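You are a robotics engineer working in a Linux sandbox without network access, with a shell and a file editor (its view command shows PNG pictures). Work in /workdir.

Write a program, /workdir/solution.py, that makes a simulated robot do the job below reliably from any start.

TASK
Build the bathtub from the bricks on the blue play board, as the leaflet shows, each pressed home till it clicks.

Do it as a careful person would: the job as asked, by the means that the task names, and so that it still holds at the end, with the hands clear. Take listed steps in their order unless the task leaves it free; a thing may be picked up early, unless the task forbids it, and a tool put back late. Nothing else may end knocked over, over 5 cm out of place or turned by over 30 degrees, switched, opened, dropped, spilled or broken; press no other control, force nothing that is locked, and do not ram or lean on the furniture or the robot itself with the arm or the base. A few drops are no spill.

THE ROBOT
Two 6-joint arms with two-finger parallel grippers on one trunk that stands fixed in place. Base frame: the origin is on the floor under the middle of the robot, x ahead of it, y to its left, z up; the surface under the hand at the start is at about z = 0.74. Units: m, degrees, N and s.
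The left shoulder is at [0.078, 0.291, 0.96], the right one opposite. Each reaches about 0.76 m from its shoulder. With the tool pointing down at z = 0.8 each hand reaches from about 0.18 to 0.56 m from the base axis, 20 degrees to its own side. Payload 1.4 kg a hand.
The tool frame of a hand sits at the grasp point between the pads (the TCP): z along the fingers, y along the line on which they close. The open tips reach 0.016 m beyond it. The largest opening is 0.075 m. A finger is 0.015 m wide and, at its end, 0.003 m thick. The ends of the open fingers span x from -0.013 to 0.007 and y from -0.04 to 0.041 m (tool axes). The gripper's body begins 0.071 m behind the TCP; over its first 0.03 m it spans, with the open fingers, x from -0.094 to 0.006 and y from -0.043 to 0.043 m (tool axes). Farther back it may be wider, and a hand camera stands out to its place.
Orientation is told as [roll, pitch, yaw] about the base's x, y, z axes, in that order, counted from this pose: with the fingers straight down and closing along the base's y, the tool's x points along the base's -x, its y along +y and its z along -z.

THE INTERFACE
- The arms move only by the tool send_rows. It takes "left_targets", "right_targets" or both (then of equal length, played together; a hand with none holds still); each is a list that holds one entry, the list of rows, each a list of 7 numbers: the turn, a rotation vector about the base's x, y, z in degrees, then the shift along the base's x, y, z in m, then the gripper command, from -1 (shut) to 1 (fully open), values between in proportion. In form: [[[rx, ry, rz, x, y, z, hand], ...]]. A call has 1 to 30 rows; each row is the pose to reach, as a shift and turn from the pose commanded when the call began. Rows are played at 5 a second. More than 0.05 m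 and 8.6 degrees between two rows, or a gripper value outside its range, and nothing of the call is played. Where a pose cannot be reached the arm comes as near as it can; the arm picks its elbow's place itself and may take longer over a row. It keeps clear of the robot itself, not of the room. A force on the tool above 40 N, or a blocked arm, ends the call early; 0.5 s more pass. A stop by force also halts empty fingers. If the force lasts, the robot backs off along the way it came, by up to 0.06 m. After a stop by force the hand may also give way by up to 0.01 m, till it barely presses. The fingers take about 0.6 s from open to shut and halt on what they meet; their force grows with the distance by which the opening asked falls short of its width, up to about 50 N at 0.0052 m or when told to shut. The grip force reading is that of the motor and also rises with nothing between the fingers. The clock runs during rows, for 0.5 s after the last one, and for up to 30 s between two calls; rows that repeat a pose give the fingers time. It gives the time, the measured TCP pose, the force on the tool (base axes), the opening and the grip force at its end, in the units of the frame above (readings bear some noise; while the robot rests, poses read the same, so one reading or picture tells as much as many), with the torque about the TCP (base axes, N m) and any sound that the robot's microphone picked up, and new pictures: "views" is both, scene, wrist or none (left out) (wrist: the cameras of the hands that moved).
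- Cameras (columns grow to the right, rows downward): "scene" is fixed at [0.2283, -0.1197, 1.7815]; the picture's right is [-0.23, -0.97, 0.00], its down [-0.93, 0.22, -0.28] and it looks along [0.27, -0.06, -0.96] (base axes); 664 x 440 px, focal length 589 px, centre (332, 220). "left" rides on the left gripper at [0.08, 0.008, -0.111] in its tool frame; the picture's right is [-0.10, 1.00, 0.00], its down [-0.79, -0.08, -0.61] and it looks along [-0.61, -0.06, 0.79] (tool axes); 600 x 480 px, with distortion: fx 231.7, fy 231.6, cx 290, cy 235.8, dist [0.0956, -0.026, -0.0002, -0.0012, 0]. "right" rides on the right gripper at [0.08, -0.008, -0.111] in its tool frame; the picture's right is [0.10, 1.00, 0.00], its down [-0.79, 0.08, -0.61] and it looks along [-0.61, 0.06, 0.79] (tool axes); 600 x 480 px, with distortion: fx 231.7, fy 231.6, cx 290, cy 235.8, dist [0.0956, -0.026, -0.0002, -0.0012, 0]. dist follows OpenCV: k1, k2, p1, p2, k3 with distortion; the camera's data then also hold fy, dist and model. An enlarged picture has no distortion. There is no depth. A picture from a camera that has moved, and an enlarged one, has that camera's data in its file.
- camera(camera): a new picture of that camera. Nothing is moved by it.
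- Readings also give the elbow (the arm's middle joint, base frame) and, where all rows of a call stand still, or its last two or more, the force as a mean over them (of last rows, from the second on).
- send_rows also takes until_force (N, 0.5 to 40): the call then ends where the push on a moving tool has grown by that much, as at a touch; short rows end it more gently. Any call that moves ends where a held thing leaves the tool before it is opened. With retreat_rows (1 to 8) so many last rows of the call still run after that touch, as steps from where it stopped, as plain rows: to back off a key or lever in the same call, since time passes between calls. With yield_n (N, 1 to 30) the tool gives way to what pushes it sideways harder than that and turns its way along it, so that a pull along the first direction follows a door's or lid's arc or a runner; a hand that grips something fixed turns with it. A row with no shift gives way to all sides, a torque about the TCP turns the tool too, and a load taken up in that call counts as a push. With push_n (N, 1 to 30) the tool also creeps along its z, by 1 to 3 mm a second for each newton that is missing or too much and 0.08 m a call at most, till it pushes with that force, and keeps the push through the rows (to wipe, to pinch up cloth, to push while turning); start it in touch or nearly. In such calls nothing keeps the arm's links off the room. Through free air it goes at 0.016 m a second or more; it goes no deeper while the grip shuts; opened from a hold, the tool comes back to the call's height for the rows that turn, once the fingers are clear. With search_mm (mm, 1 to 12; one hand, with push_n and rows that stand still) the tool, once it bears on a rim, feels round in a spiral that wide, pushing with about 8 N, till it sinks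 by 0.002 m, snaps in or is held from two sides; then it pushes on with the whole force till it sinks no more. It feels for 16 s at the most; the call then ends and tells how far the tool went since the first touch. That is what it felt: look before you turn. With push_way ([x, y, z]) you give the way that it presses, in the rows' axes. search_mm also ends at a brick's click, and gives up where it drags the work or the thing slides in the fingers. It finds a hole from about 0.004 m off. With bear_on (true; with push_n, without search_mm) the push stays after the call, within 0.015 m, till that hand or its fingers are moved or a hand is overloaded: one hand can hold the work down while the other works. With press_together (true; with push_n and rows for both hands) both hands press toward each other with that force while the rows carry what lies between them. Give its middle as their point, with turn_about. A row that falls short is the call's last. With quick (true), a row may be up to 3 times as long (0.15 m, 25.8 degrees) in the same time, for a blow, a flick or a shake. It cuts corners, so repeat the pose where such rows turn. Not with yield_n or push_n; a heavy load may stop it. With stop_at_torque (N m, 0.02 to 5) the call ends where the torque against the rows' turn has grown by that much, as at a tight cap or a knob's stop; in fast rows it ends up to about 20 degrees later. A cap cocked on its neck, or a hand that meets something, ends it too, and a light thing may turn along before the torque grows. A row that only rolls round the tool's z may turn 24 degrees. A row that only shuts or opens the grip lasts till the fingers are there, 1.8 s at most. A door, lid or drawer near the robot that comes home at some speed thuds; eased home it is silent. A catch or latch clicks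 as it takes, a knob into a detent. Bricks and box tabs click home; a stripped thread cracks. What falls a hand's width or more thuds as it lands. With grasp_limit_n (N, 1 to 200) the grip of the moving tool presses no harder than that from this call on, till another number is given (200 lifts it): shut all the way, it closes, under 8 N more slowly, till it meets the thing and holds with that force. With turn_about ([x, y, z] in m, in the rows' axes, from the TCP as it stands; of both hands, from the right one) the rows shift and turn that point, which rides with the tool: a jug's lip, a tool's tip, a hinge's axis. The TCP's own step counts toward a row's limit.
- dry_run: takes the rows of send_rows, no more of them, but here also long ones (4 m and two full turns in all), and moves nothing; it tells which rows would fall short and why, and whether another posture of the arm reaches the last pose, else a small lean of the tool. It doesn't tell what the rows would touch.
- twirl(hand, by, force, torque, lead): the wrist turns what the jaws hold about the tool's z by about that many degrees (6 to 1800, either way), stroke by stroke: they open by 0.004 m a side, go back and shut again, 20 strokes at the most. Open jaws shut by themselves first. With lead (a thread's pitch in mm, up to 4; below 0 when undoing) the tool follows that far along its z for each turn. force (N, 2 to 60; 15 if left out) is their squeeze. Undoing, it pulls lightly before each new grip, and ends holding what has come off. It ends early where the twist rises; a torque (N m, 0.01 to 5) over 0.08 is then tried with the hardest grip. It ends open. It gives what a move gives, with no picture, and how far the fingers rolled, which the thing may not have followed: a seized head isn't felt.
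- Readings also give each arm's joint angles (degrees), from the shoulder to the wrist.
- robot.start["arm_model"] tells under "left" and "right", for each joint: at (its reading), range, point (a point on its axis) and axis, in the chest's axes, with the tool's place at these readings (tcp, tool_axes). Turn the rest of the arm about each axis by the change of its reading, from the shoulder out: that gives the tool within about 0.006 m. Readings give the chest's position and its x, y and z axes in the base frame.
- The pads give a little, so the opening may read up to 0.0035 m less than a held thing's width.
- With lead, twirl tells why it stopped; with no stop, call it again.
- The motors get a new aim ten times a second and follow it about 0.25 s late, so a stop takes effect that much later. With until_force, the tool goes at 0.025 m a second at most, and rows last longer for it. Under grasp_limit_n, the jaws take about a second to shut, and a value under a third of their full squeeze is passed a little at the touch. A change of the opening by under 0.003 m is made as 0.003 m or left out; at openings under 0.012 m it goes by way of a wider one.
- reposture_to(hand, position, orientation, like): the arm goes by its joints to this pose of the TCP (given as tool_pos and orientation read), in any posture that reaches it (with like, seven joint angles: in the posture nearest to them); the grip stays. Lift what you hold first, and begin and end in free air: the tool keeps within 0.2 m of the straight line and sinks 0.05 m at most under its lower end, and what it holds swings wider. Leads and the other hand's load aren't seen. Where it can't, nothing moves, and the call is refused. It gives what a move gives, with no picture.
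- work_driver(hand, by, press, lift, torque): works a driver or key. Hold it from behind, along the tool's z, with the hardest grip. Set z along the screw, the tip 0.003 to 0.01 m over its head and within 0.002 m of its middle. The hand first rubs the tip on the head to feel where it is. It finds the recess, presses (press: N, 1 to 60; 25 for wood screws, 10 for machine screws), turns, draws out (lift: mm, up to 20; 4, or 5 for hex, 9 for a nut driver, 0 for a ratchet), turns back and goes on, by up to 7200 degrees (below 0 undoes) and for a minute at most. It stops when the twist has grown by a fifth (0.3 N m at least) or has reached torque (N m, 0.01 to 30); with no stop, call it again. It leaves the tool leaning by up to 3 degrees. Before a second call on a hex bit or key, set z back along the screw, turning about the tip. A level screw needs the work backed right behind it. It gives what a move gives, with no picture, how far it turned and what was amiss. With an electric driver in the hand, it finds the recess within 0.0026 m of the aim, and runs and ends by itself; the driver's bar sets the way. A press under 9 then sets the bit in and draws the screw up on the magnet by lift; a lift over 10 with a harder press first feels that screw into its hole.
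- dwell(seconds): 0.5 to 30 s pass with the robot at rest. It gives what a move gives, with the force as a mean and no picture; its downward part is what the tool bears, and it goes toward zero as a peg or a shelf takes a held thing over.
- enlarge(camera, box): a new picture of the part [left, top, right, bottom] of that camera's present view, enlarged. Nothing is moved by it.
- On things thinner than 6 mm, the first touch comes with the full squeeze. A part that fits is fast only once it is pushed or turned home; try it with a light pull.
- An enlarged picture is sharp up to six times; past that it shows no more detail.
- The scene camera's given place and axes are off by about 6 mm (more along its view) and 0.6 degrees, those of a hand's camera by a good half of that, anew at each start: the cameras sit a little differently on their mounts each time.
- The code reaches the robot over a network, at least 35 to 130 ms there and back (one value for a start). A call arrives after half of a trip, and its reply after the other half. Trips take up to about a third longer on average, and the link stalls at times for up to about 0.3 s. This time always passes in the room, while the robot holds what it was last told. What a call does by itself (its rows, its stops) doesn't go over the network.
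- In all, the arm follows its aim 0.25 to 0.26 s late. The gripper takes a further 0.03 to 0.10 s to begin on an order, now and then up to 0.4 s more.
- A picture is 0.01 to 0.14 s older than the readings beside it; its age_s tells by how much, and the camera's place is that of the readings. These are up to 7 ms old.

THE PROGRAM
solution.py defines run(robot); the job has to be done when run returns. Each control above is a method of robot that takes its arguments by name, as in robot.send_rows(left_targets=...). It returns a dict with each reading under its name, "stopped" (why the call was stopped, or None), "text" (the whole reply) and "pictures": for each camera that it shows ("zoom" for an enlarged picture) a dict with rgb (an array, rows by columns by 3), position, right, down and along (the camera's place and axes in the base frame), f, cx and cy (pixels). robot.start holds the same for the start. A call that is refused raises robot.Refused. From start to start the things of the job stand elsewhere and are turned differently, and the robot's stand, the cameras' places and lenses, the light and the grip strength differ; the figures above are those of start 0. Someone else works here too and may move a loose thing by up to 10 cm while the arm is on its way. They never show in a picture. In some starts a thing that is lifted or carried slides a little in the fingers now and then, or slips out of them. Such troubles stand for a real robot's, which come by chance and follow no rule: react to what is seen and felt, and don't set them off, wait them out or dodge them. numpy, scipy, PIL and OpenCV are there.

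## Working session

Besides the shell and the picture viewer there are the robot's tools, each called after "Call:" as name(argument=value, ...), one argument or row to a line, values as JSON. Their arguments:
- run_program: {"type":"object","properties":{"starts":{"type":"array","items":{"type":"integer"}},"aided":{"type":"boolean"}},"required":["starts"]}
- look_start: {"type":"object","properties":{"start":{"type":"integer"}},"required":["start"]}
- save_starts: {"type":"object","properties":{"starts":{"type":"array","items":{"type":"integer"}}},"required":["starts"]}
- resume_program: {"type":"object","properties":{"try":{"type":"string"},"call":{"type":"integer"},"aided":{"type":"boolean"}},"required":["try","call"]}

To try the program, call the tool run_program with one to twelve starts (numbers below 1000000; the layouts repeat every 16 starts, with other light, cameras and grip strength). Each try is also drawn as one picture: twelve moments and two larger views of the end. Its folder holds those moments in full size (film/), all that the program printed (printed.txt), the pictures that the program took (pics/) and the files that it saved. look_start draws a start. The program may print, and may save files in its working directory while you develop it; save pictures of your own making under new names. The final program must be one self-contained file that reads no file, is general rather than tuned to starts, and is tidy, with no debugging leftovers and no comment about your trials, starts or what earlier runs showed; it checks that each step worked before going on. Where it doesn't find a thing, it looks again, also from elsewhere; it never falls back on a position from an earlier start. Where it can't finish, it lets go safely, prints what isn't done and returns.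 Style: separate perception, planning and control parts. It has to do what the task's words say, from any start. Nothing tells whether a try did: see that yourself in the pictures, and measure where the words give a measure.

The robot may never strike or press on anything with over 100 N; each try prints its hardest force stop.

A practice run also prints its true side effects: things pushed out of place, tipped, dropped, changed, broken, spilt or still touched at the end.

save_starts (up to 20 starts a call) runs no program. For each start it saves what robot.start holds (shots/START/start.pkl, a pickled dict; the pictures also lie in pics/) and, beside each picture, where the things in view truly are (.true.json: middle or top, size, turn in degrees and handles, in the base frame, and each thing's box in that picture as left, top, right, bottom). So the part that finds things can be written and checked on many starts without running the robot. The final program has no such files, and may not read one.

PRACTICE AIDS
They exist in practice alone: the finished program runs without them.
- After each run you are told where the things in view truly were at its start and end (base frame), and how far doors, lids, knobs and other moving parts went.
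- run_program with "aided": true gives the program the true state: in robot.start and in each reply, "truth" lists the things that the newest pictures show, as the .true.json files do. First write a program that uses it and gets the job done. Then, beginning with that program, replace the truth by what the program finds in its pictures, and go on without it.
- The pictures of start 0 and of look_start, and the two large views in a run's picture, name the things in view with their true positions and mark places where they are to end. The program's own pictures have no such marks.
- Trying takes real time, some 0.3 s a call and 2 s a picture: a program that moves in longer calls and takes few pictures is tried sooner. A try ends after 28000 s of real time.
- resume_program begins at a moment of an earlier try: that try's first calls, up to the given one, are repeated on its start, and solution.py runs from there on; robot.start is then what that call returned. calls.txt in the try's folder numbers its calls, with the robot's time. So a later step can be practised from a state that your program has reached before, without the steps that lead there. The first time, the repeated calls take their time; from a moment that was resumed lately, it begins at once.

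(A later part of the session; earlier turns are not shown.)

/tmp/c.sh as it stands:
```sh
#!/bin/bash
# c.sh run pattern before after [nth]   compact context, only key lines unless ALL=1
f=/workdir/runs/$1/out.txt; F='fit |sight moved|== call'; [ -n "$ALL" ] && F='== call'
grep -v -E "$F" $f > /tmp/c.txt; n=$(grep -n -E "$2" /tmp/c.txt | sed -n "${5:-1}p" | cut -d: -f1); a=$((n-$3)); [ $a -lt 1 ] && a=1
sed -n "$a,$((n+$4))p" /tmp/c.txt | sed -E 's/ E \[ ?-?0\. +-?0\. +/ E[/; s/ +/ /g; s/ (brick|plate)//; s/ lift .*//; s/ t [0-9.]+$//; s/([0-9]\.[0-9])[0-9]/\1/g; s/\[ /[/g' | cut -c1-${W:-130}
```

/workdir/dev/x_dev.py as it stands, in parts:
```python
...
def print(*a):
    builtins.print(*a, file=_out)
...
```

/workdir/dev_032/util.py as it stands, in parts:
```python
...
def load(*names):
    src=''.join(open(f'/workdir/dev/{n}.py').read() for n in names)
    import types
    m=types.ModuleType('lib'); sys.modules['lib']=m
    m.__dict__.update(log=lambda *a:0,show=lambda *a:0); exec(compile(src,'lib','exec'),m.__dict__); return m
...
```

Call:
run_program(
  starts=[48,49,50,51,52,53,54,55,56,57,58,59],
)

```text
start 48: the program ran to its end; ended at 1173 s after 1059 calls; force stops 1, the hardest at 40 N; side effects: none; picture: runs/034_start48/film.png
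truly, at the start (base frame, m): green base plate middle [0.455, -0.21, 0.753], turned -44.0 degrees; yellow two-by-four brick middle [0.478, -0.082, 0.759], turned -160.0 degrees; yellow two-by-four brick middle [0.464, 0.15, 0.759], turned -89.0 degrees; white two-by-eight building plate middle [0.463, -0.408, 0.753], turned -88.0 degrees; white two-by-eight building plate middle [0.523, 0.024, 0.753], turned 91.0 degrees; blue two-by-three building plate middle [0.485, -0.542, 0.753], turned 78.0 degrees; blue two-by-three building plate middle [0.54, -0.354, 0.753], turned 165.0 degrees; white one-by-six brick middle [0.514, -0.453, 0.759], turned 90.0 degrees; white one-by-six brick middle [0.573, 0.029, 0.759], turned -91.0 degrees; white one-by-four brick middle [0.602, -0.543, 0.759], turned 77.0 degrees; white one-by-four brick middle [0.474, 0.039, 0.759], turned 102.0 degrees; pink round brick middle [0.595, -0.082, 0.759], turned 48.0 degrees; brown one-by-four building plate middle [0.531, 0.133, 0.753], turned 70.0 degrees; purple one-by-two brick middle [0.43, -0.557, 0.756], turned -18.0 degrees; grey one-by-two brick middle [0.464, -0.599, 0.759], turned -14.0 degrees; red round brick middle [0.631, 0.055, 0.759], turned -1.0 degrees
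truly, at the end (base frame, m): green base plate middle [0.507, -0.213, 0.753], turned 96.0 degrees; yellow two-by-four brick middle [0.503, -0.182, 0.766], turned -174.0 degrees; yellow two-by-four brick middle [0.51, -0.245, 0.766], turned 6.0 degrees; white two-by-eight building plate middle [0.491, -0.215, 0.778], turned 96.0 degrees; white two-by-eight building plate middle [0.523, -0.212, 0.778], turned 96.0 degrees; blue two-by-three building plate middle [0.509, -0.237, 0.785], turned 96.0 degrees; blue two-by-three building plate middle [0.504, -0.19, 0.785], turned 96.0 degrees; white one-by-six brick middle [0.531, -0.211, 0.791], turned 96.0 degrees; white one-by-six brick middle [0.483, -0.216, 0.791], turned 96.0 degrees; white one-by-four brick middle [0.513, -0.269, 0.791], turned -174.0 degrees; white one-by-four brick middle [0.501, -0.158, 0.791], turned 6.0 degrees; pink round brick middle [0.505, -0.197, 0.798], turned 96.0 degrees; brown one-by-four building plate middle [0.509, -0.237, 0.804], turned 6.0 degrees; purple one-by-two brick middle [0.509, -0.237, 0.817], turned 7.0 degrees; grey one-by-two brick middle [0.464, -0.599, 0.759], turned -14.0 degrees; red round brick middle [0.631, 0.055, 0.759], turned -1.0 degrees

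start 49: the program ran to its end; ended at 1710 s after 1189 calls; force stops 1, the hardest at 40 N; side effects: none; picture: runs/034_start49/film.png
truly, at the start (base frame, m): green base plate middle [0.5, -0.173, 0.753], turned -1.0 degrees; yellow two-by-four brick middle [0.639, 0.148, 0.759], turned -91.0 degrees; yellow two-by-four brick middle [0.464, 0.15, 0.759], turned -89.0 degrees; white two-by-eight building plate middle [0.446, -0.429, 0.753], turned -169.0 degrees; white two-by-eight building plate middle [0.523, 0.024, 0.753], turned 91.0 degrees; blue two-by-three building plate middle [0.643, -0.526, 0.753], turned -147.0 degrees; blue two-by-three building plate middle [0.479, -0.532, 0.753], turned 3.0 degrees; white one-by-six brick middle [0.642, -0.351, 0.759], turned 47.0 degrees; white one-by-six brick middle [0.611, 0.005, 0.759], turned -19.0 degrees; white one-by-four brick middle [0.42, -0.602, 0.748], turned -97.0 degrees; white one-by-four brick middle [0.438, 0.077, 0.758], turned -35.0 degrees; pink round brick middle [0.628, -0.093, 0.759], turned -64.0 degrees; brown one-by-four building plate middle [0.516, 0.148, 0.753], turned 88.0 degrees; purple one-by-two brick middle [0.54, -0.35, 0.759], turned -11.0 degrees; grey one-by-two brick middle [0.532, -0.542, 0.759], turned 66.0 degrees; red round brick middle [0.588, 0.06, 0.759], turned -96.0 degrees
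truly, at the end (base frame, m): green base plate middle [0.52, -0.222, 0.753], turned -97.0 degrees; yellow two-by-four brick middle [0.516, -0.254, 0.766], turned 173.0 degrees; yellow two-by-four brick middle [0.524, -0.19, 0.766], turned -7.0 degrees; white two-by-eight building plate middle [0.504, -0.22, 0.778], turned -97.0 degrees; white two-by-eight building plate middle [0.536, -0.224, 0.778], turned 83.0 degrees; blue two-by-three building plate middle [0.517, -0.246, 0.785], turned -97.0 degrees; blue two-by-three building plate middle [0.523, -0.198, 0.785], turned 83.0 degrees; white one-by-six brick middle [0.544, -0.225, 0.791], turned -97.0 degrees; white one-by-six brick middle [0.496, -0.219, 0.791], turned -97.0 degrees; white one-by-four brick middle [0.513, -0.277, 0.791], turned -7.0 degrees; white one-by-four brick middle [0.526, -0.166, 0.791], turned -7.0 degrees; pink round brick middle [0.522, -0.206, 0.798], turned -97.0 degrees; brown one-by-four building plate middle [0.517, -0.246, 0.804], turned -7.0 degrees; purple one-by-two brick middle [0.518, -0.246, 0.817], turned -7.0 degrees; grey one-by-two brick middle [0.539, -0.543, 0.759], turned 62.0 degrees; red round brick middle [0.638, 0.053, 0.759], turned -101.0 degrees

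start 50: the program ran to its end; ended at 1101 s after 828 calls; force stops 0; side effects: none; picture: runs/034_start50/film.png
truly, at the start (base frame, m): green base plate middle [0.553, -0.166, 0.753], turned 177.0 degrees; yellow two-by-four brick middle [0.639, 0.248, 0.759], turned -91.0 degrees; yellow two-by-four brick middle [0.464, 0.25, 0.759], turned -89.0 degrees; white two-by-eight building plate middle [0.463, -0.308, 0.753], turned -88.0 degrees; white two-by-eight building plate middle [0.523, 0.124, 0.753], turned 91.0 degrees; blue two-by-three building plate middle [0.548, -0.488, 0.753], turned 103.0 degrees; blue two-by-three building plate middle [0.635, -0.27, 0.753], turned 103.0 degrees; white one-by-six brick middle [0.64, -0.439, 0.759], turned 61.0 degrees; white one-by-six brick middle [0.434, 0.124, 0.758], turned -28.0 degrees; white one-by-four brick middle [0.572, -0.412, 0.759], turned -89.0 degrees; white one-by-four brick middle [0.636, 0.014, 0.759], turned 85.0 degrees; pink round brick middle [0.493, 0.02, 0.759], turned 58.0 degrees; brown one-by-four building plate middle [0.51, 0.233, 0.753], turned 95.0 degrees; purple one-by-two brick middle [0.523, -0.299, 0.759], turned 58.0 degrees; grey one-by-two brick middle [0.492, -0.503, 0.759], turned -22.0 degrees; red round brick middle [0.622, 0.162, 0.759], turned -74.0 degrees
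truly, at the end (base frame, m): green base plate middle [0.484, -0.184, 0.753], turned 91.0 degrees; yellow two-by-four brick middle [0.485, -0.216, 0.766], turned -179.0 degrees; yellow two-by-four brick middle [0.484, -0.152, 0.766], turned -179.0 degrees; white two-by-eight building plate middle [0.468, -0.184, 0.778], turned -89.0 degrees; white two-by-eight building plate middle [0.5, -0.183, 0.778], turned 91.0 degrees; blue two-by-three building plate middle [0.485, -0.208, 0.785], turned -88.0 degrees; blue two-by-three building plate middle [0.484, -0.16, 0.785], turned 91.0 degrees; white one-by-six brick middle [0.508, -0.183, 0.791], turned 91.0 degrees; white one-by-six brick middle [0.46, -0.184, 0.791], turned -89.0 degrees; white one-by-four brick middle [0.483, -0.128, 0.791], turned -179.0 degrees; white one-by-four brick middle [0.486, -0.24, 0.791], turned 1.0 degrees; pink round brick middle [0.484, -0.168, 0.798], turned 91.0 degrees; brown one-by-four building plate middle [0.485, -0.208, 0.804], turned -179.0 degrees; purple one-by-two brick middle [0.485, -0.208, 0.817], turned 1.0 degrees; grey one-by-two brick middle [0.486, -0.24, 0.81], turned 1.0 degrees; red round brick middle [0.462, -0.24, 0.81], turned -133.0 degrees

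start 51: the program ran to its end; ended at 1223 s after 917 calls; force stops 0; side effects: none; picture: runs/034_start51/film.png
truly, at the start (base frame, m): green base plate middle [0.446, -0.147, 0.753], turned -78.0 degrees; yellow two-by-four brick middle [0.625, 0.213, 0.759], turned 84.0 degrees; yellow two-by-four brick middle [0.494, 0.243, 0.759], turned -26.0 degrees; white two-by-eight building plate middle [0.432, -0.328, 0.752], turned -136.0 degrees; white two-by-eight building plate middle [0.473, 0.065, 0.753], turned 14.0 degrees; blue two-by-three building plate middle [0.588, -0.457, 0.753], turned -15.0 degrees; blue two-by-three building plate middle [0.592, -0.276, 0.753], turned -88.0 degrees; white one-by-six brick middle [0.52, -0.398, 0.759], turned 99.0 degrees; white one-by-six brick middle [0.564, 0.128, 0.759], turned -90.0 degrees; white one-by-four brick middle [0.64, -0.362, 0.759], turned -66.0 degrees; white one-by-four brick middle [0.448, 0.152, 0.759], turned -91.0 degrees; pink round brick middle [0.583, 0.017, 0.759], turned 128.0 degrees; brown one-by-four building plate middle [0.51, 0.169, 0.753], turned -127.0 degrees; purple one-by-two brick middle [0.458, -0.499, 0.759], turned -89.0 degrees; grey one-by-two brick middle [0.582, -0.346, 0.759], turned -143.0 degrees; red round brick middle [0.631, 0.09, 0.759], turned -105.0 degrees
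truly, at the end (base frame, m): green base plate middle [0.471, -0.182, 0.753], turned 86.0 degrees; yellow two-by-four brick middle [0.473, -0.15, 0.766], turned -4.0 degrees; yellow two-by-four brick middle [0.469, -0.214, 0.766], turned -4.0 degrees; white two-by-eight building plate middle [0.455, -0.181, 0.778], turned -94.0 degrees; white two-by-eight building plate middle [0.487, -0.183, 0.778], turned -94.0 degrees; blue two-by-three building plate middle [0.47, -0.206, 0.785], turned 86.0 degrees; blue two-by-three building plate middle [0.473, -0.158, 0.785], turned -94.0 degrees; white one-by-six brick middle [0.495, -0.184, 0.791], turned 86.0 degrees; white one-by-six brick middle [0.447, -0.181, 0.791], turned -94.0 degrees; white one-by-four brick middle [0.475, -0.126, 0.791], turned -3.0 degrees; white one-by-four brick middle [0.468, -0.238, 0.791], turned -4.0 degrees; pink round brick middle [0.472, -0.166, 0.798], turned 86.0 degrees; brown one-by-four building plate middle [0.469, -0.206, 0.804], turned 176.0 degrees; purple one-by-two brick middle [0.47, -0.206, 0.817], turned -3.0 degrees; grey one-by-two brick middle [0.468, -0.238, 0.81], turned 176.0 degrees; red round brick middle [0.444, -0.237, 0.81], turned -166.0 degrees

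start 52: the program ran to its end; ended at 974 s after 778 calls; force stops 0; side effects: none; picture: runs/034_start52/film.png
truly, at the start (base frame, m): green base plate middle [0.507, -0.221, 0.753], turned 91.0 degrees; yellow two-by-four brick middle [0.449, -0.017, 0.759], turned 98.0 degrees; yellow two-by-four brick middle [0.464, 0.15, 0.759], turned -89.0 degrees; white two-by-eight building plate middle [0.435, -0.401, 0.752], turned 53.0 degrees; white two-by-eight building plate middle [0.523, 0.024, 0.753], turned 91.0 degrees; blue two-by-three building plate middle [0.595, -0.6, 0.753], turned -168.0 degrees; blue two-by-three building plate middle [0.619, -0.341, 0.753], turned -156.0 degrees; white one-by-six brick middle [0.514, -0.453, 0.759], turned 90.0 degrees; white one-by-six brick middle [0.639, -0.029, 0.759], turned 108.0 degrees; white one-by-four brick middle [0.558, -0.479, 0.759], turned -69.0 degrees; white one-by-four brick middle [0.493, -0.095, 0.759], turned -91.0 degrees; pink round brick middle [0.578, 0.018, 0.759], turned -168.0 degrees; brown one-by-four building plate middle [0.516, 0.148, 0.753], turned 88.0 degrees; purple one-by-two brick middle [0.616, -0.481, 0.759], turned 46.0 degrees; grey one-by-two brick middle [0.476, -0.606, 0.759], turned -72.0 degrees; red round brick middle [0.592, -0.059, 0.759], turned 72.0 degrees
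truly, at the end (base frame, m): green base plate middle [0.497, -0.226, 0.753], turned 91.0 degrees; yellow two-by-four brick middle [0.496, -0.194, 0.766], turned 1.0 degrees; yellow two-by-four brick middle [0.498, -0.258, 0.766], turned -179.0 degrees; white two-by-eight building plate middle [0.481, -0.227, 0.778], turned 91.0 degrees; white two-by-eight building plate middle [0.513, -0.226, 0.778], turned 91.0 degrees; blue two-by-three building plate middle [0.497, -0.25, 0.785], turned 91.0 degrees; blue two-by-three building plate middle [0.497, -0.202, 0.785], turned 91.0 degrees; white one-by-six brick middle [0.521, -0.226, 0.791], turned 91.0 degrees; white one-by-six brick middle [0.473, -0.227, 0.791], turned 91.0 degrees; white one-by-four brick middle [0.498, -0.282, 0.791], turned 1.0 degrees; white one-by-four brick middle [0.496, -0.17, 0.791], turned -179.0 degrees; pink round brick middle [0.497, -0.21, 0.798], turned -179.0 degrees; brown one-by-four building plate middle [0.497, -0.25, 0.804], turned 1.0 degrees; purple one-by-two brick middle [0.497, -0.25, 0.817], turned -179.0 degrees; grey one-by-two brick middle [0.498, -0.282, 0.83], turned -179.0 degrees; red round brick middle [0.474, -0.283, 0.81], turned 41.0 degrees

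start 53: the program ran to its end; ended at 1072 s after 830 calls; force stops 0; side effects: none; picture: runs/034_start53/film.png
truly, at the start (base frame, m): green base plate middle [0.558, -0.147, 0.753], turned 84.0 degrees; yellow two-by-four brick middle [0.639, 0.248, 0.759], turned -91.0 degrees; yellow two-by-four brick middle [0.447, 0.233, 0.759], turned 44.0 degrees; white two-by-eight building plate middle [0.463, -0.308, 0.753], turned -88.0 degrees; white two-by-eight building plate middle [0.523, 0.124, 0.753], turned 91.0 degrees; blue two-by-three building plate middle [0.511, -0.48, 0.753], turned 43.0 degrees; blue two-by-three building plate middle [0.629, -0.474, 0.753], turned 150.0 degrees; white one-by-six brick middle [0.514, -0.353, 0.759], turned 90.0 degrees; white one-by-six brick middle [0.42, 0.128, 0.748], turned 95.0 degrees; white one-by-four brick middle [0.432, -0.456, 0.757], turned 163.0 degrees; white one-by-four brick middle [0.45, 0.04, 0.759], turned -166.0 degrees; pink round brick middle [0.605, 0.015, 0.759], turned -180.0 degrees; brown one-by-four building plate middle [0.547, 0.218, 0.753], turned 8.0 degrees; purple one-by-two brick middle [0.625, -0.368, 0.759], turned 132.0 degrees; grey one-by-two brick middle [0.599, -0.297, 0.759], turned -33.0 degrees; red round brick middle [0.603, 0.175, 0.759], turned -173.0 degrees
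truly, at the end (base frame, m): green base plate middle [0.488, -0.194, 0.753], turned 87.0 degrees; yellow two-by-four brick middle [0.487, -0.226, 0.766], turned 177.0 degrees; yellow two-by-four brick middle [0.49, -0.162, 0.766], turned -3.0 degrees; white two-by-eight building plate middle [0.472, -0.193, 0.778], turned -93.0 degrees; white two-by-eight building plate middle [0.504, -0.194, 0.778], turned 87.0 degrees; blue two-by-three building plate middle [0.49, -0.17, 0.785], turned -93.0 degrees; blue two-by-three building plate middle [0.487, -0.218, 0.785], turned 87.0 degrees; white one-by-six brick middle [0.512, -0.195, 0.791], turned 87.0 degrees; white one-by-six brick middle [0.464, -0.192, 0.791], turned 87.0 degrees; white one-by-four brick middle [0.491, -0.138, 0.791], turned 177.0 degrees; white one-by-four brick middle [0.486, -0.249, 0.791], turned 177.0 degrees; pink round brick middle [0.489, -0.178, 0.798], turned 177.0 degrees; brown one-by-four building plate middle [0.487, -0.218, 0.804], turned -3.0 degrees; purple one-by-two brick middle [0.487, -0.218, 0.817], turned 177.0 degrees; grey one-by-two brick middle [0.486, -0.25, 0.81], turned 177.0 degrees; red round brick middle [0.462, -0.248, 0.81], turned 156.0 degrees

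start 54: the program ran to its end; ended at 1142 s after 826 calls; force stops 2, the hardest at 40 N; side effects: none; picture: runs/034_start54/film.png
truly, at the start (base frame, m): green base plate middle [0.446, -0.262, 0.753], turned -1.0 degrees; yellow two-by-four brick middle [0.639, 0.148, 0.759], turned -91.0 degrees; yellow two-by-four brick middle [0.435, 0.14, 0.757], turned 85.0 degrees; white two-by-eight building plate middle [0.447, -0.407, 0.753], turned -104.0 degrees; white two-by-eight building plate middle [0.523, 0.024, 0.753], turned 91.0 degrees; blue two-by-three building plate middle [0.632, -0.544, 0.753], turned 173.0 degrees; blue two-by-three building plate middle [0.464, -0.556, 0.753], turned -58.0 degrees; white one-by-six brick middle [0.514, -0.453, 0.759], turned 90.0 degrees; white one-by-six brick middle [0.573, 0.029, 0.759], turned -91.0 degrees; white one-by-four brick middle [0.588, -0.426, 0.759], turned -60.0 degrees; white one-by-four brick middle [0.437, -0.046, 0.758], turned 59.0 degrees; pink round brick middle [0.448, 0.022, 0.759], turned 114.0 degrees; brown one-by-four building plate middle [0.608, 0.042, 0.753], turned -91.0 degrees; purple one-by-two brick middle [0.553, -0.574, 0.759], turned -158.0 degrees; grey one-by-two brick middle [0.643, -0.366, 0.759], turned -105.0 degrees; red round brick middle [0.483, 0.101, 0.759], turned -179.0 degrees
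truly, at the end (base frame, m): green base plate middle [0.489, -0.253, 0.753], turned 91.0 degrees; yellow two-by-four brick middle [0.489, -0.285, 0.766], turned -179.0 degrees; yellow two-by-four brick middle [0.488, -0.221, 0.766], turned 1.0 degrees; white two-by-eight building plate middle [0.473, -0.253, 0.778], turned 91.0 degrees; white two-by-eight building plate middle [0.505, -0.253, 0.778], turned 91.0 degrees; blue two-by-three building plate middle [0.489, -0.277, 0.785], turned 91.0 degrees; blue two-by-three building plate middle [0.488, -0.229, 0.785], turned -89.0 degrees; white one-by-six brick middle [0.513, -0.253, 0.791], turned 91.0 degrees; white one-by-six brick middle [0.465, -0.254, 0.791], turned 91.0 degrees; white one-by-four brick middle [0.489, -0.309, 0.791], turned 1.0 degrees; white one-by-four brick middle [0.488, -0.197, 0.791], turned 1.0 degrees; pink round brick middle [0.488, -0.237, 0.798], turned 1.0 degrees; brown one-by-four building plate middle [0.489, -0.277, 0.804], turned -179.0 degrees; purple one-by-two brick middle [0.489, -0.277, 0.817], turned 1.0 degrees; grey one-by-two brick middle [0.489, -0.309, 0.81], turned 1.0 degrees; red round brick middle [0.465, -0.31, 0.81], turned -131.0 degrees

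start 55: the program ran to its end; ended at 979 s after 789 calls; force stops 0; side effects: none; picture: runs/034_start55/film.png
truly, at the start (base frame, m): green base plate middle [0.579, -0.161, 0.753], turned 7.0 degrees; yellow two-by-four brick middle [0.636, 0.199, 0.759], turned -90.0 degrees; yellow two-by-four brick middle [0.484, -0.056, 0.759], turned -178.0 degrees; white two-by-eight building plate middle [0.461, -0.358, 0.753], turned -88.0 degrees; white two-by-eight building plate middle [0.52, 0.074, 0.753], turned 91.0 degrees; blue two-by-three building plate middle [0.472, -0.53, 0.753], turned -111.0 degrees; blue two-by-three building plate middle [0.535, -0.316, 0.753], turned -80.0 degrees; white one-by-six brick middle [0.634, -0.333, 0.759], turned 68.0 degrees; white one-by-six brick middle [0.586, 0.085, 0.759], turned 101.0 degrees; white one-by-four brick middle [0.641, -0.428, 0.759], turned -128.0 degrees; white one-by-four brick middle [0.418, 0.03, 0.748], turned 80.0 degrees; pink round brick middle [0.618, -0.003, 0.759], turned -80.0 degrees; brown one-by-four building plate middle [0.513, 0.199, 0.753], turned 88.0 degrees; purple one-by-two brick middle [0.541, -0.395, 0.759], turned -147.0 degrees; grey one-by-two brick middle [0.62, -0.499, 0.759], turned 4.0 degrees; red round brick middle [0.558, 0.201, 0.759], turned -133.0 degrees
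truly, at the end (base frame, m): green base plate middle [0.476, -0.192, 0.753], turned 90.0 degrees; yellow two-by-four brick middle [0.476, -0.224, 0.766], turned -180.0 degrees; yellow two-by-four brick middle [0.476, -0.16, 0.766], turned -180.0 degrees; white two-by-eight building plate middle [0.46, -0.193, 0.778], turned 90.0 degrees; white two-by-eight building plate middle [0.492, -0.192, 0.778], turned 90.0 degrees; blue two-by-three building plate middle [0.476, -0.216, 0.785], turned -90.0 degrees; blue two-by-three building plate middle [0.476, -0.168, 0.785], turned -90.0 degrees; white one-by-six brick middle [0.5, -0.192, 0.791], turned -90.0 degrees; white one-by-six brick middle [0.452, -0.193, 0.791], turned 90.0 degrees; white one-by-four brick middle [0.476, -0.248, 0.791], turned -180.0 degrees; white one-by-four brick middle [0.476, -0.136, 0.791], turned -180.0 degrees; pink round brick middle [0.476, -0.177, 0.798], turned -90.0 degrees; brown one-by-four building plate middle [0.476, -0.217, 0.804], turned -180.0 degrees; purple one-by-two brick middle [0.476, -0.217, 0.817], turned -180.0 degrees; grey one-by-two brick middle [0.476, -0.248, 0.83], turned 0.0 degrees; red round brick middle [0.452, -0.249, 0.81], turned 46.0 degrees

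start 56: the program ran to its end; ended at 1019 s after 829 calls; force stops 1, the hardest at 40 N; side effects: none; picture: runs/034_start56/film.png
truly, at the start (base frame, m): green base plate middle [0.562, -0.21, 0.753], turned -141.0 degrees; yellow two-by-four brick middle [0.639, 0.148, 0.759], turned -91.0 degrees; yellow two-by-four brick middle [0.437, 0.122, 0.758], turned -16.0 degrees; white two-by-eight building plate middle [0.463, -0.408, 0.753], turned -88.0 degrees; white two-by-eight building plate middle [0.523, 0.024, 0.753], turned 91.0 degrees; blue two-by-three building plate middle [0.596, -0.365, 0.753], turned 35.0 degrees; blue two-by-three building plate middle [0.432, -0.516, 0.75], turned 69.0 degrees; white one-by-six brick middle [0.514, -0.453, 0.759], turned 90.0 degrees; white one-by-six brick middle [0.594, 0.02, 0.759], turned 50.0 degrees; white one-by-four brick middle [0.643, -0.474, 0.759], turned 95.0 degrees; white one-by-four brick middle [0.426, 0.016, 0.748], turned -92.0 degrees; pink round brick middle [0.579, -0.063, 0.759], turned -92.0 degrees; brown one-by-four building plate middle [0.537, 0.165, 0.753], turned 166.0 degrees; purple one-by-two brick middle [0.576, -0.451, 0.759], turned -12.0 degrees; grey one-by-two brick middle [0.466, -0.605, 0.759], turned 111.0 degrees; red round brick middle [0.598, 0.164, 0.759], turned 178.0 degrees
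truly, at the end (base frame, m): green base plate middle [0.49, -0.222, 0.753], turned -91.0 degrees; yellow two-by-four brick middle [0.49, -0.254, 0.766], turned 179.0 degrees; yellow two-by-four brick middle [0.491, -0.19, 0.766], turned 179.0 degrees; white two-by-eight building plate middle [0.474, -0.222, 0.778], turned 89.0 degrees; white two-by-eight building plate middle [0.506, -0.222, 0.778], turned 89.0 degrees; blue two-by-three building plate middle [0.49, -0.246, 0.785], turned 89.0 degrees; blue two-by-three building plate middle [0.491, -0.198, 0.785], turned 89.0 degrees; white one-by-six brick middle [0.514, -0.222, 0.791], turned 89.0 degrees; white one-by-six brick middle [0.466, -0.221, 0.791], turned -91.0 degrees; white one-by-four brick middle [0.489, -0.278, 0.791], turned -1.0 degrees; white one-by-four brick middle [0.492, -0.166, 0.791], turned -1.0 degrees; pink round brick middle [0.491, -0.206, 0.798], turned -91.0 degrees; brown one-by-four building plate middle [0.49, -0.246, 0.804], turned -1.0 degrees; purple one-by-two brick middle [0.49, -0.246, 0.817], turned -1.0 degrees; grey one-by-two brick middle [0.489, -0.278, 0.83], turned 179.0 degrees; red round brick middle [0.465, -0.277, 0.81], turned 121.0 degrees

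start 57: the program ran to its end; ended at 898 s after 735 calls; force stops 1, the hardest at 40 N; side effects: none; picture: runs/034_start57/film.png
truly, at the start (base frame, m): green base plate middle [0.552, -0.187, 0.753], turned -121.0 degrees; yellow two-by-four brick middle [0.635, 0.196, 0.759], turned -90.0 degrees; yellow two-by-four brick middle [0.46, 0.195, 0.759], turned -88.0 degrees; white two-by-eight building plate middle [0.467, -0.363, 0.753], turned -87.0 degrees; white two-by-eight building plate middle [0.521, 0.07, 0.753], turned 92.0 degrees; blue two-by-three building plate middle [0.448, -0.533, 0.751], turned 99.0 degrees; blue two-by-three building plate middle [0.585, -0.319, 0.753], turned 94.0 degrees; white one-by-six brick middle [0.519, -0.407, 0.759], turned 91.0 degrees; white one-by-six brick middle [0.631, 0.122, 0.759], turned -3.0 degrees; white one-by-four brick middle [0.598, -0.438, 0.759], turned -29.0 degrees; white one-by-four brick middle [0.573, -0.048, 0.759], turned 88.0 degrees; pink round brick middle [0.617, 0.023, 0.759], turned 29.0 degrees; brown one-by-four building plate middle [0.558, 0.206, 0.753], turned -13.0 degrees; purple one-by-two brick middle [0.512, -0.504, 0.759], turned -151.0 degrees; grey one-by-two brick middle [0.575, -0.549, 0.759], turned 75.0 degrees; red round brick middle [0.456, -0.042, 0.759], turned -45.0 degrees
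truly, at the end (base frame, m): green base plate middle [0.469, -0.205, 0.753], turned -93.0 degrees; yellow two-by-four brick middle [0.467, -0.237, 0.766], turned 177.0 degrees; yellow two-by-four brick middle [0.47, -0.173, 0.766], turned 177.0 degrees; white two-by-eight building plate middle [0.453, -0.204, 0.778], turned 87.0 degrees; white two-by-eight building plate middle [0.485, -0.206, 0.778], turned 87.0 degrees; blue two-by-three building plate middle [0.47, -0.181, 0.785], turned 87.0 degrees; blue two-by-three building plate middle [0.467, -0.229, 0.785], turned 87.0 degrees; white one-by-six brick middle [0.493, -0.207, 0.791], turned 87.0 degrees; white one-by-six brick middle [0.445, -0.204, 0.791], turned -93.0 degrees; white one-by-four brick middle [0.466, -0.261, 0.791], turned -3.0 degrees; white one-by-four brick middle [0.471, -0.149, 0.791], turned 177.0 degrees; pink round brick middle [0.469, -0.189, 0.798], turned -3.0 degrees; brown one-by-four building plate middle [0.467, -0.229, 0.804], turned 177.0 degrees; purple one-by-two brick middle [0.467, -0.229, 0.817], turned 177.0 degrees; grey one-by-two brick middle [0.466, -0.261, 0.83], turned 177.0 degrees; red round brick middle [0.442, -0.26, 0.81], turned -77.0 degrees

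start 58: the program ran to its end; ended at 1068 s after 910 calls; force stops 0; side effects: none; picture: runs/034_start58/film.png
truly, at the start (base frame, m): green base plate middle [0.508, -0.229, 0.753], turned 113.0 degrees; yellow two-by-four brick middle [0.637, 0.096, 0.759], turned -133.0 degrees; yellow two-by-four brick middle [0.469, 0.16, 0.759], turned -90.0 degrees; white two-by-eight building plate middle [0.444, -0.544, 0.753], turned -88.0 degrees; white two-by-eight building plate middle [0.526, 0.033, 0.753], turned 90.0 degrees; blue two-by-three building plate middle [0.605, -0.534, 0.753], turned 96.0 degrees; blue two-by-three building plate middle [0.62, -0.475, 0.753], turned 180.0 degrees; white one-by-six brick middle [0.444, -0.442, 0.759], turned -1.0 degrees; white one-by-six brick middle [0.575, 0.037, 0.759], turned -91.0 degrees; white one-by-four brick middle [0.526, -0.379, 0.759], turned 64.0 degrees; white one-by-four brick middle [0.425, -0.003, 0.748], turned -100.0 degrees; pink round brick middle [0.642, -0.05, 0.759], turned 65.0 degrees; brown one-by-four building plate middle [0.52, 0.157, 0.753], turned 87.0 degrees; purple one-by-two brick middle [0.614, -0.386, 0.759], turned 98.0 degrees; grey one-by-two brick middle [0.514, -0.595, 0.759], turned -175.0 degrees; red round brick middle [0.545, -0.07, 0.759], turned 179.0 degrees
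truly, at the end (base frame, m): green base plate middle [0.479, -0.233, 0.753], turned -93.0 degrees; yellow two-by-four brick middle [0.48, -0.202, 0.766], turned 177.0 degrees; yellow two-by-four brick middle [0.477, -0.265, 0.766], turned -3.0 degrees; white two-by-eight building plate middle [0.463, -0.233, 0.778], turned 87.0 degrees; white two-by-eight building plate middle [0.495, -0.234, 0.778], turned 87.0 degrees; blue two-by-three building plate middle [0.478, -0.257, 0.785], turned 87.0 degrees; blue two-by-three building plate middle [0.48, -0.21, 0.785], turned -93.0 degrees; white one-by-six brick middle [0.503, -0.235, 0.791], turned -93.0 degrees; white one-by-six brick middle [0.455, -0.232, 0.791], turned 87.0 degrees; white one-by-four brick middle [0.481, -0.178, 0.791], turned -3.0 degrees; white one-by-four brick middle [0.476, -0.289, 0.791], turned 177.0 degrees; pink round brick middle [0.48, -0.217, 0.798], turned 87.0 degrees; brown one-by-four building plate middle [0.478, -0.257, 0.804], turned 177.0 degrees; purple one-by-two brick middle [0.478, -0.257, 0.817], turned 178.0 degrees; grey one-by-two brick middle [0.476, -0.29, 0.83], turned 178.0 degrees; red round brick middle [0.452, -0.288, 0.81], turned 178.0 degrees

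start 59: the program ran to its end; ended at 1002 s after 789 calls; force stops 0; side effects: none; picture: runs/034_start59/film.png
truly, at the start (base frame, m): green base plate middle [0.524, -0.163, 0.753], turned -172.0 degrees; yellow two-by-four brick middle [0.639, 0.198, 0.759], turned -91.0 degrees; yellow two-by-four brick middle [0.464, 0.2, 0.759], turned -89.0 degrees; white two-by-eight building plate middle [0.463, -0.358, 0.753], turned -88.0 degrees; white two-by-eight building plate middle [0.523, 0.074, 0.753], turned 91.0 degrees; blue two-by-three building plate middle [0.544, -0.533, 0.753], turned -89.0 degrees; blue two-by-three building plate middle [0.632, -0.292, 0.753], turned -124.0 degrees; white one-by-six brick middle [0.464, -0.456, 0.759], turned -178.0 degrees; white one-by-six brick middle [0.632, 0.102, 0.759], turned -143.0 degrees; white one-by-four brick middle [0.634, -0.505, 0.759], turned -109.0 degrees; white one-by-four brick middle [0.459, -0.028, 0.759], turned -136.0 degrees; pink round brick middle [0.617, 0.018, 0.759], turned 80.0 degrees; brown one-by-four building plate middle [0.516, 0.198, 0.753], turned 88.0 degrees; purple one-by-two brick middle [0.596, -0.372, 0.759], turned -126.0 degrees; grey one-by-two brick middle [0.433, -0.514, 0.756], turned 45.0 degrees; red round brick middle [0.466, 0.036, 0.759], turned 15.0 degrees
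truly, at the end (base frame, m): green base plate middle [0.477, -0.206, 0.753], turned 92.0 degrees; yellow two-by-four brick middle [0.478, -0.238, 0.766], turned -178.0 degrees; yellow two-by-four brick middle [0.476, -0.174, 0.766], turned -178.0 degrees; white two-by-eight building plate middle [0.461, -0.207, 0.778], turned 92.0 degrees; white two-by-eight building plate middle [0.493, -0.206, 0.778], turned 92.0 degrees; blue two-by-three building plate middle [0.478, -0.23, 0.785], turned -88.0 degrees; blue two-by-three building plate middle [0.476, -0.182, 0.785], turned -88.0 degrees; white one-by-six brick middle [0.501, -0.205, 0.791], turned 92.0 degrees; white one-by-six brick middle [0.453, -0.207, 0.791], turned 92.0 degrees; white one-by-four brick middle [0.479, -0.262, 0.791], turned 2.0 degrees; white one-by-four brick middle [0.475, -0.15, 0.791], turned -178.0 degrees; pink round brick middle [0.476, -0.19, 0.798], turned 2.0 degrees; brown one-by-four building plate middle [0.478, -0.23, 0.804], turned -178.0 degrees; purple one-by-two brick middle [0.478, -0.23, 0.817], turned -178.0 degrees; grey one-by-two brick middle [0.479, -0.262, 0.81], turned 2.0 degrees; red round brick middle [0.455, -0.263, 0.81], turned -120.0 degrees
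```

```bash
cd /workdir/runs; for s in 48 49 50 51 52 53 54 55 56 57 58 59; do f=034_start$s/out.txt; echo "== $s: $(grep DONE $f | tail -1 | cut -c1-22) pops $(grep HEARD $f | grep -o pop | wc -l) tamps $(grep -c TAMP $f) anew $(grep -c ANEW $f) adopt $(grep -c ADOPT $f) unsuit $(grep -c -E 'UNSUITED|UNSTRADDLED' $f) $(grep END $f)"; grep -E "Looking|Giving|CRASH|Not set|Not heard|bathtub|While" $f | cut -c1-120 | uniq -c | head -14; done
```

```text
== 48: DONE 14 unclicked 0 t  pops 0 tamps 0 anew 12 adopt 0 unsuit 13 END rt 5903
      1 Looking again, because the left arm stopped in row 11 (left hand): the held thing left the tool.
      1 Looking again, because the white 1x4 brick is not where it was.
      1 Looking again, because the blue 1x1 round brick would not go onto its studs.
      1 Looking again, because the green 6x10 plate is not where it was.
      1 Giving up, because no move leads on.
      1 Not set: blue 1x1 round brick (step 9), red 1x1 round brick (step 9), grey 1x2 brick (step 10), grey 2x2 brick (step 11)
== 49: DONE 14 unclicked 0 t  pops 1 tamps 0 anew 0 adopt 0 unsuit 4 END rt 7422
      1 Looking again, because the yellow 2x4 brick is not where it was.
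      2 Looking again, because the white 1x4 brick is not where it was.
      9 Looking again, because the brown 1x4 plate is not where it was.
      3 Looking again, because the blue 1x1 round brick is not where it was.
      1 Looking again, because the left arm stopped in row 5 (left hand): the force on the tool passed its limit at 40 N (the re
      8 Looking again, because the green 6x10 plate is not where it was.
      1 Giving up, because no move leads on.
      1 Not set: blue 1x1 round brick (step 9), red 1x1 round brick (step 9), grey 1x2 brick (step 10), grey 2x2 brick (step 11)
      1 Not heard to click home: 1 of the bricks on the tub.
== 50: DONE 18 unclicked 0 t  pops 0 tamps 0 anew 1 adopt 0 unsuit 0 END rt 5748
      1 Looking again, because the white 2x8 plate is not where it was.
      1 The bathtub is built; every brick has clicked home.
== 51: DONE 18 unclicked 0 t  pops 1 tamps 1 anew 1 adopt 1 unsuit 1 END rt 6000
      1 Looking again, because the white 2x8 plate has slid in the fingers.
      1 Looking again, because the white 1x4 brick is not where it was.
      1 Looking again, because no grasp leads on toward setting the brown 1x4 plate.
      1 The bathtub is built; every brick has clicked home.
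== 52: DONE 18 unclicked 0 t  pops 0 tamps 0 anew 0 adopt 0 unsuit 0 END rt 4931
      1 Looking again, because the yellow 2x4 brick is not where it was.
      1 The bathtub is built; every brick has clicked home.
== 53: DONE 18 unclicked 0 t  pops 0 tamps 0 anew 0 adopt 0 unsuit 0 END rt 4929
      1 Looking again, because the blue 1x1 round brick has slid in the fingers.
      1 Looking again, because the grey 1x2 brick is not where it was.
      1 The bathtub is built; every brick has clicked home.
== 54: DONE 18 unclicked 0 t  pops 0 tamps 0 anew 0 adopt 1 unsuit 1 END rt 5713
      1 Looking again, because the yellow 2x4 brick is not where it was.
      1 Looking again, because the left arm stopped in row 20 (left hand): the held thing left the tool.
      1 Looking again, because the white 2x8 plate is not where it was.
      1 Looking again, because the white 1x4 brick is not where it was.
      1 The bathtub is built; every brick has clicked home.
== 55: DONE 18 unclicked 0 t  pops 0 tamps 0 anew 1 adopt 0 unsuit 0 END rt 5396
      1 The bathtub is built; every brick has clicked home.
== 56: DONE 18 unclicked 0 t  pops 0 tamps 0 anew 0 adopt 0 unsuit 2 END rt 5370
      1 Looking again, because the white 1x4 brick is not where it was.
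      1 The bathtub is built; every brick has clicked home.
== 57: DONE 18 unclicked 0 t  pops 1 tamps 1 anew 0 adopt 0 unsuit 0 END rt 4965
      1 Looking again, because the yellow 2x4 brick is not where it was.
      1 The bathtub is built; every brick has clicked home.
== 58: DONE 18 unclicked 0 t  pops 0 tamps 0 anew 0 adopt 3 unsuit 2 END rt 5208
      1 Looking again, because the green 6x10 plate is not where it was.
      1 The bathtub is built; every brick has clicked home.
== 59: DONE 18 unclicked 0 t  pops 0 tamps 0 anew 0 adopt 0 unsuit 0 END rt 5189
      1 The bathtub is built; every brick has clicked home.
```

```bash
cd /workdir/runs; grep -E "PICK|DONE 1[2-9]|Looking|UNS|DOWN|ANEW|CAUGHT|FREE|HEARD" 034_start48/out.txt | sed -n '/DONE 14/,$p' | cut -c1-140 | sed -E 's/ +/ /g' | uniq -c | head -50; /tmp/c.sh 034_start48 "SET blue 1x1" 3 44 | grep -v "free "
```

```text
      1 DONE 14 unclicked 0 t 801.7 call 664 rt 4708
      1 PICK blue 1x1 round brick left at [644.12 135.85 756.6 ] tilt 0 tool z [ 0.48 -0.13 -0.87] t 774.9
      1 DOWN blue 1x1 round brick [ 3.98 -3.99 0.86 -0.89 -0.93 0.18] t 824.3
      1 PICK blue 1x1 round brick right at [387.16 -44.67 749.6 ] tilt 0 tool z [-0. 0. -1.] t 808.0
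      1 FREE [ 5.05 -0.56 18.4 0.04 -0.99 0.3 ]
      1 ANEW
      1 FREE [ 4.54 -1.69 17.78 0.04 -1.01 0.2 ]
      1 ANEW
      1 FREE [ 4.03 -0.17 15.92 0.08 -0.98 0.1 ]
      1 ANEW
      1 FREE [ 4.13 -0.39 17.22 0.05 -1.11 0.4 ]
      1 ANEW
      1 FREE [ 5.01 -1.97 18.49 0.07 -1.1 0.2 ]
      1 ANEW
      1 FREE [ 5.01 0.09 17.8 0.08 -1.25 0.2 ]
      1 ANEW
      1 Looking again, because the blue 1x1 round brick would not go onto its studs.
      1 DOWN blue 1x1 round brick [ 9.83 -1.91 8.04 -0.02 -1.33 0.34] t 903.0
      1 PICK blue 1x1 round brick right at [ 392.82 -291.39 749.6 ] tilt 0 tool z [-0. 0. -1.] t 912.4
      1 UNSTRADDLED
      1 PICK blue 1x1 round brick right at [ 391.5 -293.89 749.6 ] tilt 0 tool z [ 0. 0. -1.] t 937.5
      1 FREE [ 2.16 -1.04 23.33 0.14 -1.98 0.3 ]
      1 ANEW
      1 Looking again, because the green 6x10 plate is not where it was.
      1 DOWN blue 1x1 round brick [ 8.79 -2.61 -4.92 0.06 -1.81 0.54] t 976.4
      1 PICK blue 1x1 round brick right at [ 391.11 -267.77 749.6 ] tilt 0 tool z [-0. 0. -1.] t 985.2
      1 UNSTRADDLED
      1 PICK blue 1x1 round brick right at [ 390.79 -269.12 749.6 ] tilt 0 tool z [ 0. 0. -1.] t 1010.6
      1 UNSTRADDLED
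      1 PICK blue 1x1 round brick right at [ 388.36 -266.42 749.6 ] tilt 0 tool z [ 0. 0. -1.] t 1029.6
      1 UNSTRADDLED
      1 PICK blue 1x1 round brick right at [ 388.07 -267.08 749.6 ] tilt 0 tool z [ 0. -0. -1.] t 1045.5
      1 UNSTRADDLED
      1 PICK blue 1x1 round brick right at [ 389.06 -266.88 749.6 ] tilt 0 tool z [-0. -0. -1.] t 1061.2
      1 UNSTRADDLED
      1 PICK blue 1x1 round brick right at [ 389.51 -267.29 749.6 ] tilt 0 tool z [-0. -0. -1.] t 1076.9
      1 UNSTRADDLED
      1 PICK blue 1x1 round brick right at [ 388.78 -267.18 749.6 ] tilt 0 tool z [ 0. 0. -1.] t 1092.3
      1 UNSTRADDLED
      1 PICK blue 1x1 round brick right at [ 389.59 -267.01 749.6 ] tilt 0 tool z [-0. 0. -1.] t 1107.9
      1 UNSTRADDLED
      1 PICK blue 1x1 round brick right at [ 390.02 -267.27 749.6 ] tilt 0 tool z [ 0. -0. -1.] t 1123.5
      1 UNSTRADDLED
      1 PICK blue 1x1 round brick right at [ 389.83 -266.96 749.6 ] tilt 0 tool z [-0. 0. -1.] t 1139.0
      1 UNSTRADDLED
      1 PICK blue 1x1 round brick right at [ 389.56 -268.87 749.6 ] tilt 0 tool z [ 0. 0. -1.] t 1155.1
      1 UNSTRADDLED
 shut w 14.2 of 15.4 from 39
[389] held 0.6/0.6 slid [0.3 -0.1 0.0 -0.0 -0.1 -0. ] w 14.2
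SET blue 1x1 round
[391] held 0.7/0.7 slid [-0.1 0.1 -0.1 0.0 -0.3 0. ] w 14.2
 gauge [6.5 -2.6 46.1 0.4 -1.3 0. ] h 54.7 x 3.7 lean 0.0 level 4.1
[393] held 0.7/0.7 slid [-0.1 0.1 -0.0 0.0 -0.5 0. ] w 14.2
 gauge [5.3 -2.5 25.0 0.0 -0.2 0. ] h 32.4 x 3.4 lean 0.0 level 4.1
[395] held 0.7/0.7 slid [-0.1 0.0 -0.0 0.0 -0.6 0. ] w 14.2
 gauge [5.3 0.2 13.6 -0. -0.2 0. ] h 21.7 x 0.6 lean -0.0 level 4.1
[397] held 0.7/0.7 slid [0.0 0.1 -0.0 -0.0 0.3 0. ] w 14.2
 gauge [5.0 0.3 4.9 -0.0 0.2 0. ] h 12.4 x 0.5 lean -0.0 level 4.1
[399] held 0.7/0.7 slid [0.0 0.1 -0.0 -0.0 0.4 0. ] w 14.2
 gauge [5.0 0.2 5. -0.0 0.2 0. ] h 12.4 x 0.5 lean -0.0 level 4.1
[401] held 0.7/0.7 slid [-0.1 0.1 -0.3 0.0 -0.6 0. ] w 14.2
 gauge [11.3 0.2 23.7 -0. -1.8 0. ] h 39.8 x 1.6 lean -0.0 level 4.1
FREE [5.0 -0.5 18.4 0.0 -0.9 0.3 ]
ANEW
[403] held 0.7/0.7 slid [-0.1 0.0 -0.2 0.0 -0.7 0. ] w 14.2
 gauge [4.4 -1.8 28.8 -0.0 -0.2 0. ] h 35.1 x 2.5 lean -0.0 level 4.1
[405] held 0.7/0.7 slid [-0.1 0.0 -0.3 0.0 -0.7 0. ] w 14.2
 gauge [5.6 -1.6 10.2 -0.1 -0.1 -0. ] h 18.4 x 2.5 lean -0.0 level 4.1
[407] held 0.7/0.7 slid [-0.0 0.1 -0.2 0.0 -0.1 0. ] w 14.2
 gauge [6.9 0.2 5.1 -0.0 -0.6 0. ] h 15.3 x 0.8 lean -0.0 level 4.1
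[409] held 0.7/0.7 slid [-0.0 0.0 -0.2 0.0 -0.1 0. ] w 14.2
 gauge [6.9 0.3 5.0 -0.0 -0.6 0. ] h 15.2 x 0.8 lean -0.0 level 4.1
[411] held 0.7/0.7 slid [-0.1 0.1 -0.4 0.0 -0.6 0. ] w 14.2
 gauge [12.3 0.3 23.0 0.0 -2.1 0. ] h 40.4 x 1.7 lean -0.0 level 4.1
FREE [4.5 -1.6 17.7 0.0 -1.0 0.2 ]
ANEW
[413] held 0.7/0.7 slid [-0.1 0.0 -0.3 0.0 -0.6 0. ] w 14.2
 gauge [5.2 -0.8 29.4 -0.0 -0.4 0. ] h 37.0 x 1.6 lean -0.0 level 4.1
[415] held 0.7/0.7 slid [-0.0 0.0 -0.1 0. 0.0 0. ] w 14.2
 gauge [2.9 -0.9 11.0 -0.1 0.9 0. ] h 15.3 x 1.4 lean -0.0 level 4.1
```

```bash
cd /workdir/runs; python - <<'E'
import pickle,glob,numpy as np
np.set_printoptions(precision=2,suppress=True,linewidth=200)
for s in range(48,60):
    F=sorted(glob.glob(f'034_start{s}/s0*.pkl')+glob.glob(f'034_start{s}/s1*.pkl'))
    A=np.array([pickle.load(open(f,'rb'))['arms'][0]['friction'] for f in F]); d=pickle.load(open(F[-1],'rb'))
    print(s,'min',A.min(0),'med',np.median(A,0),'max',A.max(0),'last',A[-1],'lift %.2f'%d['arms'][0]['lift'])
E
/tmp/c.sh 034_start48 "UNSTRADDLED" 9 0 5; grep -E "gauge|hop|SET" 034_start48/out.txt | awk '/SET/{s=$0;n=0} /gauge/{n++; if(n==3||n==4) print s, $0}' | cut -c1-75 | sed -E 's/ +/ /g' | head -32 | tail -18
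```

```text
48 min [0.2  0.42 0.35 0.19 0.2  0.23] med [0.36 0.62 0.71 0.48 0.38 0.39] max [0.48 0.9  1.04 0.76 0.8  0.57] last [0.48 0.81 1.04 0.35 0.8  0.32] lift 0.46
49 min [0.12 0.44 0.26 0.19 0.2  0.23] med [0.24 0.69 0.44 0.36 0.38 0.34] max [0.32 0.96 0.6  0.64 0.51 0.68] last [0.12 0.59 0.58 0.64 0.2  0.66] lift 0.76
50 min [0.12 0.61 0.26 0.19 0.43 0.23] med [0.18 0.73 0.48 0.35 0.48 0.31] max [0.3  0.91 0.66 0.51 0.5  0.43] last [0.15 0.63 0.51 0.41 0.5  0.38] lift 0.88
51 min [0.12 0.62 0.26 0.19 0.4  0.22] med [0.21 0.77 0.46 0.34 0.46 0.32] max [0.33 0.91 0.72 0.5  0.49 0.45] last [0.24 0.89 0.47 0.22 0.48 0.28] lift 0.81
52 min [0.21 0.65 0.26 0.19 0.37 0.23] med [0.3  0.8  0.4  0.39 0.44 0.39] max [0.34 0.97 0.72 0.6  0.49 0.54] last [0.24 0.77 0.72 0.6  0.44 0.39] lift 0.67
53 min [0.16 0.56 0.26 0.2  0.32 0.23] med [0.24 0.79 0.42 0.34 0.38 0.35] max [0.32 0.94 0.64 0.44 0.47 0.41] last [0.21 0.82 0.53 0.41 0.44 0.34] lift 0.88
54 min [0.16 0.62 0.35 0.2  0.22 0.29] med [0.21 0.75 0.46 0.3  0.32 0.36] max [0.29 0.86 0.66 0.45 0.43 0.41] last [0.17 0.84 0.53 0.37 0.24 0.34] lift 0.73
55 min [0.12 0.62 0.26 0.21 0.3  0.18] med [0.15 0.77 0.49 0.38 0.43 0.36] max [0.21 0.99 0.63 0.74 0.46 0.44] last [0.12 0.75 0.38 0.32 0.39 0.18] lift 0.67
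56 min [0.15 0.63 0.26 0.19 0.39 0.25] med [0.23 0.82 0.48 0.37 0.46 0.33] max [0.28 0.93 0.81 0.66 0.5  0.48] last [0.19 0.88 0.43 0.33 0.45 0.33] lift 0.88
57 min [0.17 0.6  0.26 0.3  0.34 0.29] med [0.24 0.75 0.47 0.44 0.37 0.37] max [0.34 0.89 0.71 0.63 0.39 0.48] last [0.22 0.6  0.48 0.34 0.37 0.41] lift 0.76
58 min [0.14 0.63 0.35 0.19 0.28 0.22] med [0.21 0.81 0.48 0.31 0.41 0.31] max [0.3  0.94 0.68 0.51 0.46 0.44] last [0.14 0.87 0.52 0.34 0.28 0.28] lift 0.61
59 min [0.16 0.7  0.26 0.26 0.33 0.33] med [0.21 0.84 0.46 0.37 0.45 0.41] max [0.27 0.97 0.64 0.6  0.5  0.47] last [0.23 0.87 0.43 0.41 0.33 0.43] lift 0.73
UNSTRADDLED
PICK blue 1x1 round right at [388.3 -266.4 749.6 ] tilt 0 tool z [0. 0. -1.]
 at [-3.7 3.5 1.0]
 at [-5.2 7.0 -4.4]
 at [-5.1 4.8 -0.0]
 at [-4.9 5.7 -2.7]
 at [-4.9 6.2 -2.8]
 at [-3.6 4.7 -0.3]
 at [-4.4 6.2 -3.8]
UNSTRADDLED
SET white 1x6 brick gauge [ 1.08 -2.64 6.58 0.1 0.3 0.08] h 10.61 x 
SET white 1x6 brick gauge [-1.16 0.86 4.91 0.75 1.13 0.67] h 3.38 x 1
SET white 1x4 brick gauge [ 1.01 1.44 7.18 -0.01 0.31 0.05] h 8.98 x 1
SET white 1x4 brick gauge [ 2.48 1.67 4.79 0.04 -0.01 0.37] h 8.70 x 1
SET white 1x4 brick gauge [ 1.14 -3.22 8.55 -0.06 0.07 -0.08] h 9.50 x 3
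SET white 1x4 brick gauge [-0.33 -3.18 5.1 -0.11 0.37 0.05] h 3.81 x 3
SET pink 2x2 round brick gauge [ 3.57 -1.77 12.64 -0.13 -0.56 -0.03] h 17.
SET pink 2x2 round brick gauge [ 3.56 -1.76 12.62 -0.18 -0.55 -0.01] h 17.
SET brown 1x4 plate gauge [ 3.86 -2.56 4.01 -0.12 -0.13 0.22] h 9.51 x 3
SET brown 1x4 plate gauge [ 3.87 -2.55 4. -0.12 -0.15 0.21] h 9.52 x 3
SET purple 1x2 brick gauge [ 2. -1.78 4.71 -0.02 -0.18 0.28] h 7.19 x 
SET purple 1x2 brick gauge [-0.05 -0.48 3.97 0.38 1.03 0.63] h 3.76 x 
SET grey 1x2 brick gauge [ 3.57 -2.21 5.32 -0.03 -0.05 0.23] h 9.83 x 2.
SET grey 1x2 brick gauge [-0.71 -0.25 4.17 0.61 1.24 0.69] h 3.05 x 0.
SET blue 1x1 round brick gauge [ 5.35 0.27 13.63 -0. -0.22 0. ] h 21.
SET blue 1x1 round brick gauge [ 5.04 0.33 4.98 -0.03 0.2 0. ] h 12.
SET blue 1x1 round brick gauge [24.07 0.19 15.22 0.17 -5.76 0. ] h 47.
SET blue 1x1 round brick gauge [12.78 -0.73 0.74 -0.03 -3.19 -0. ] h 18.
```

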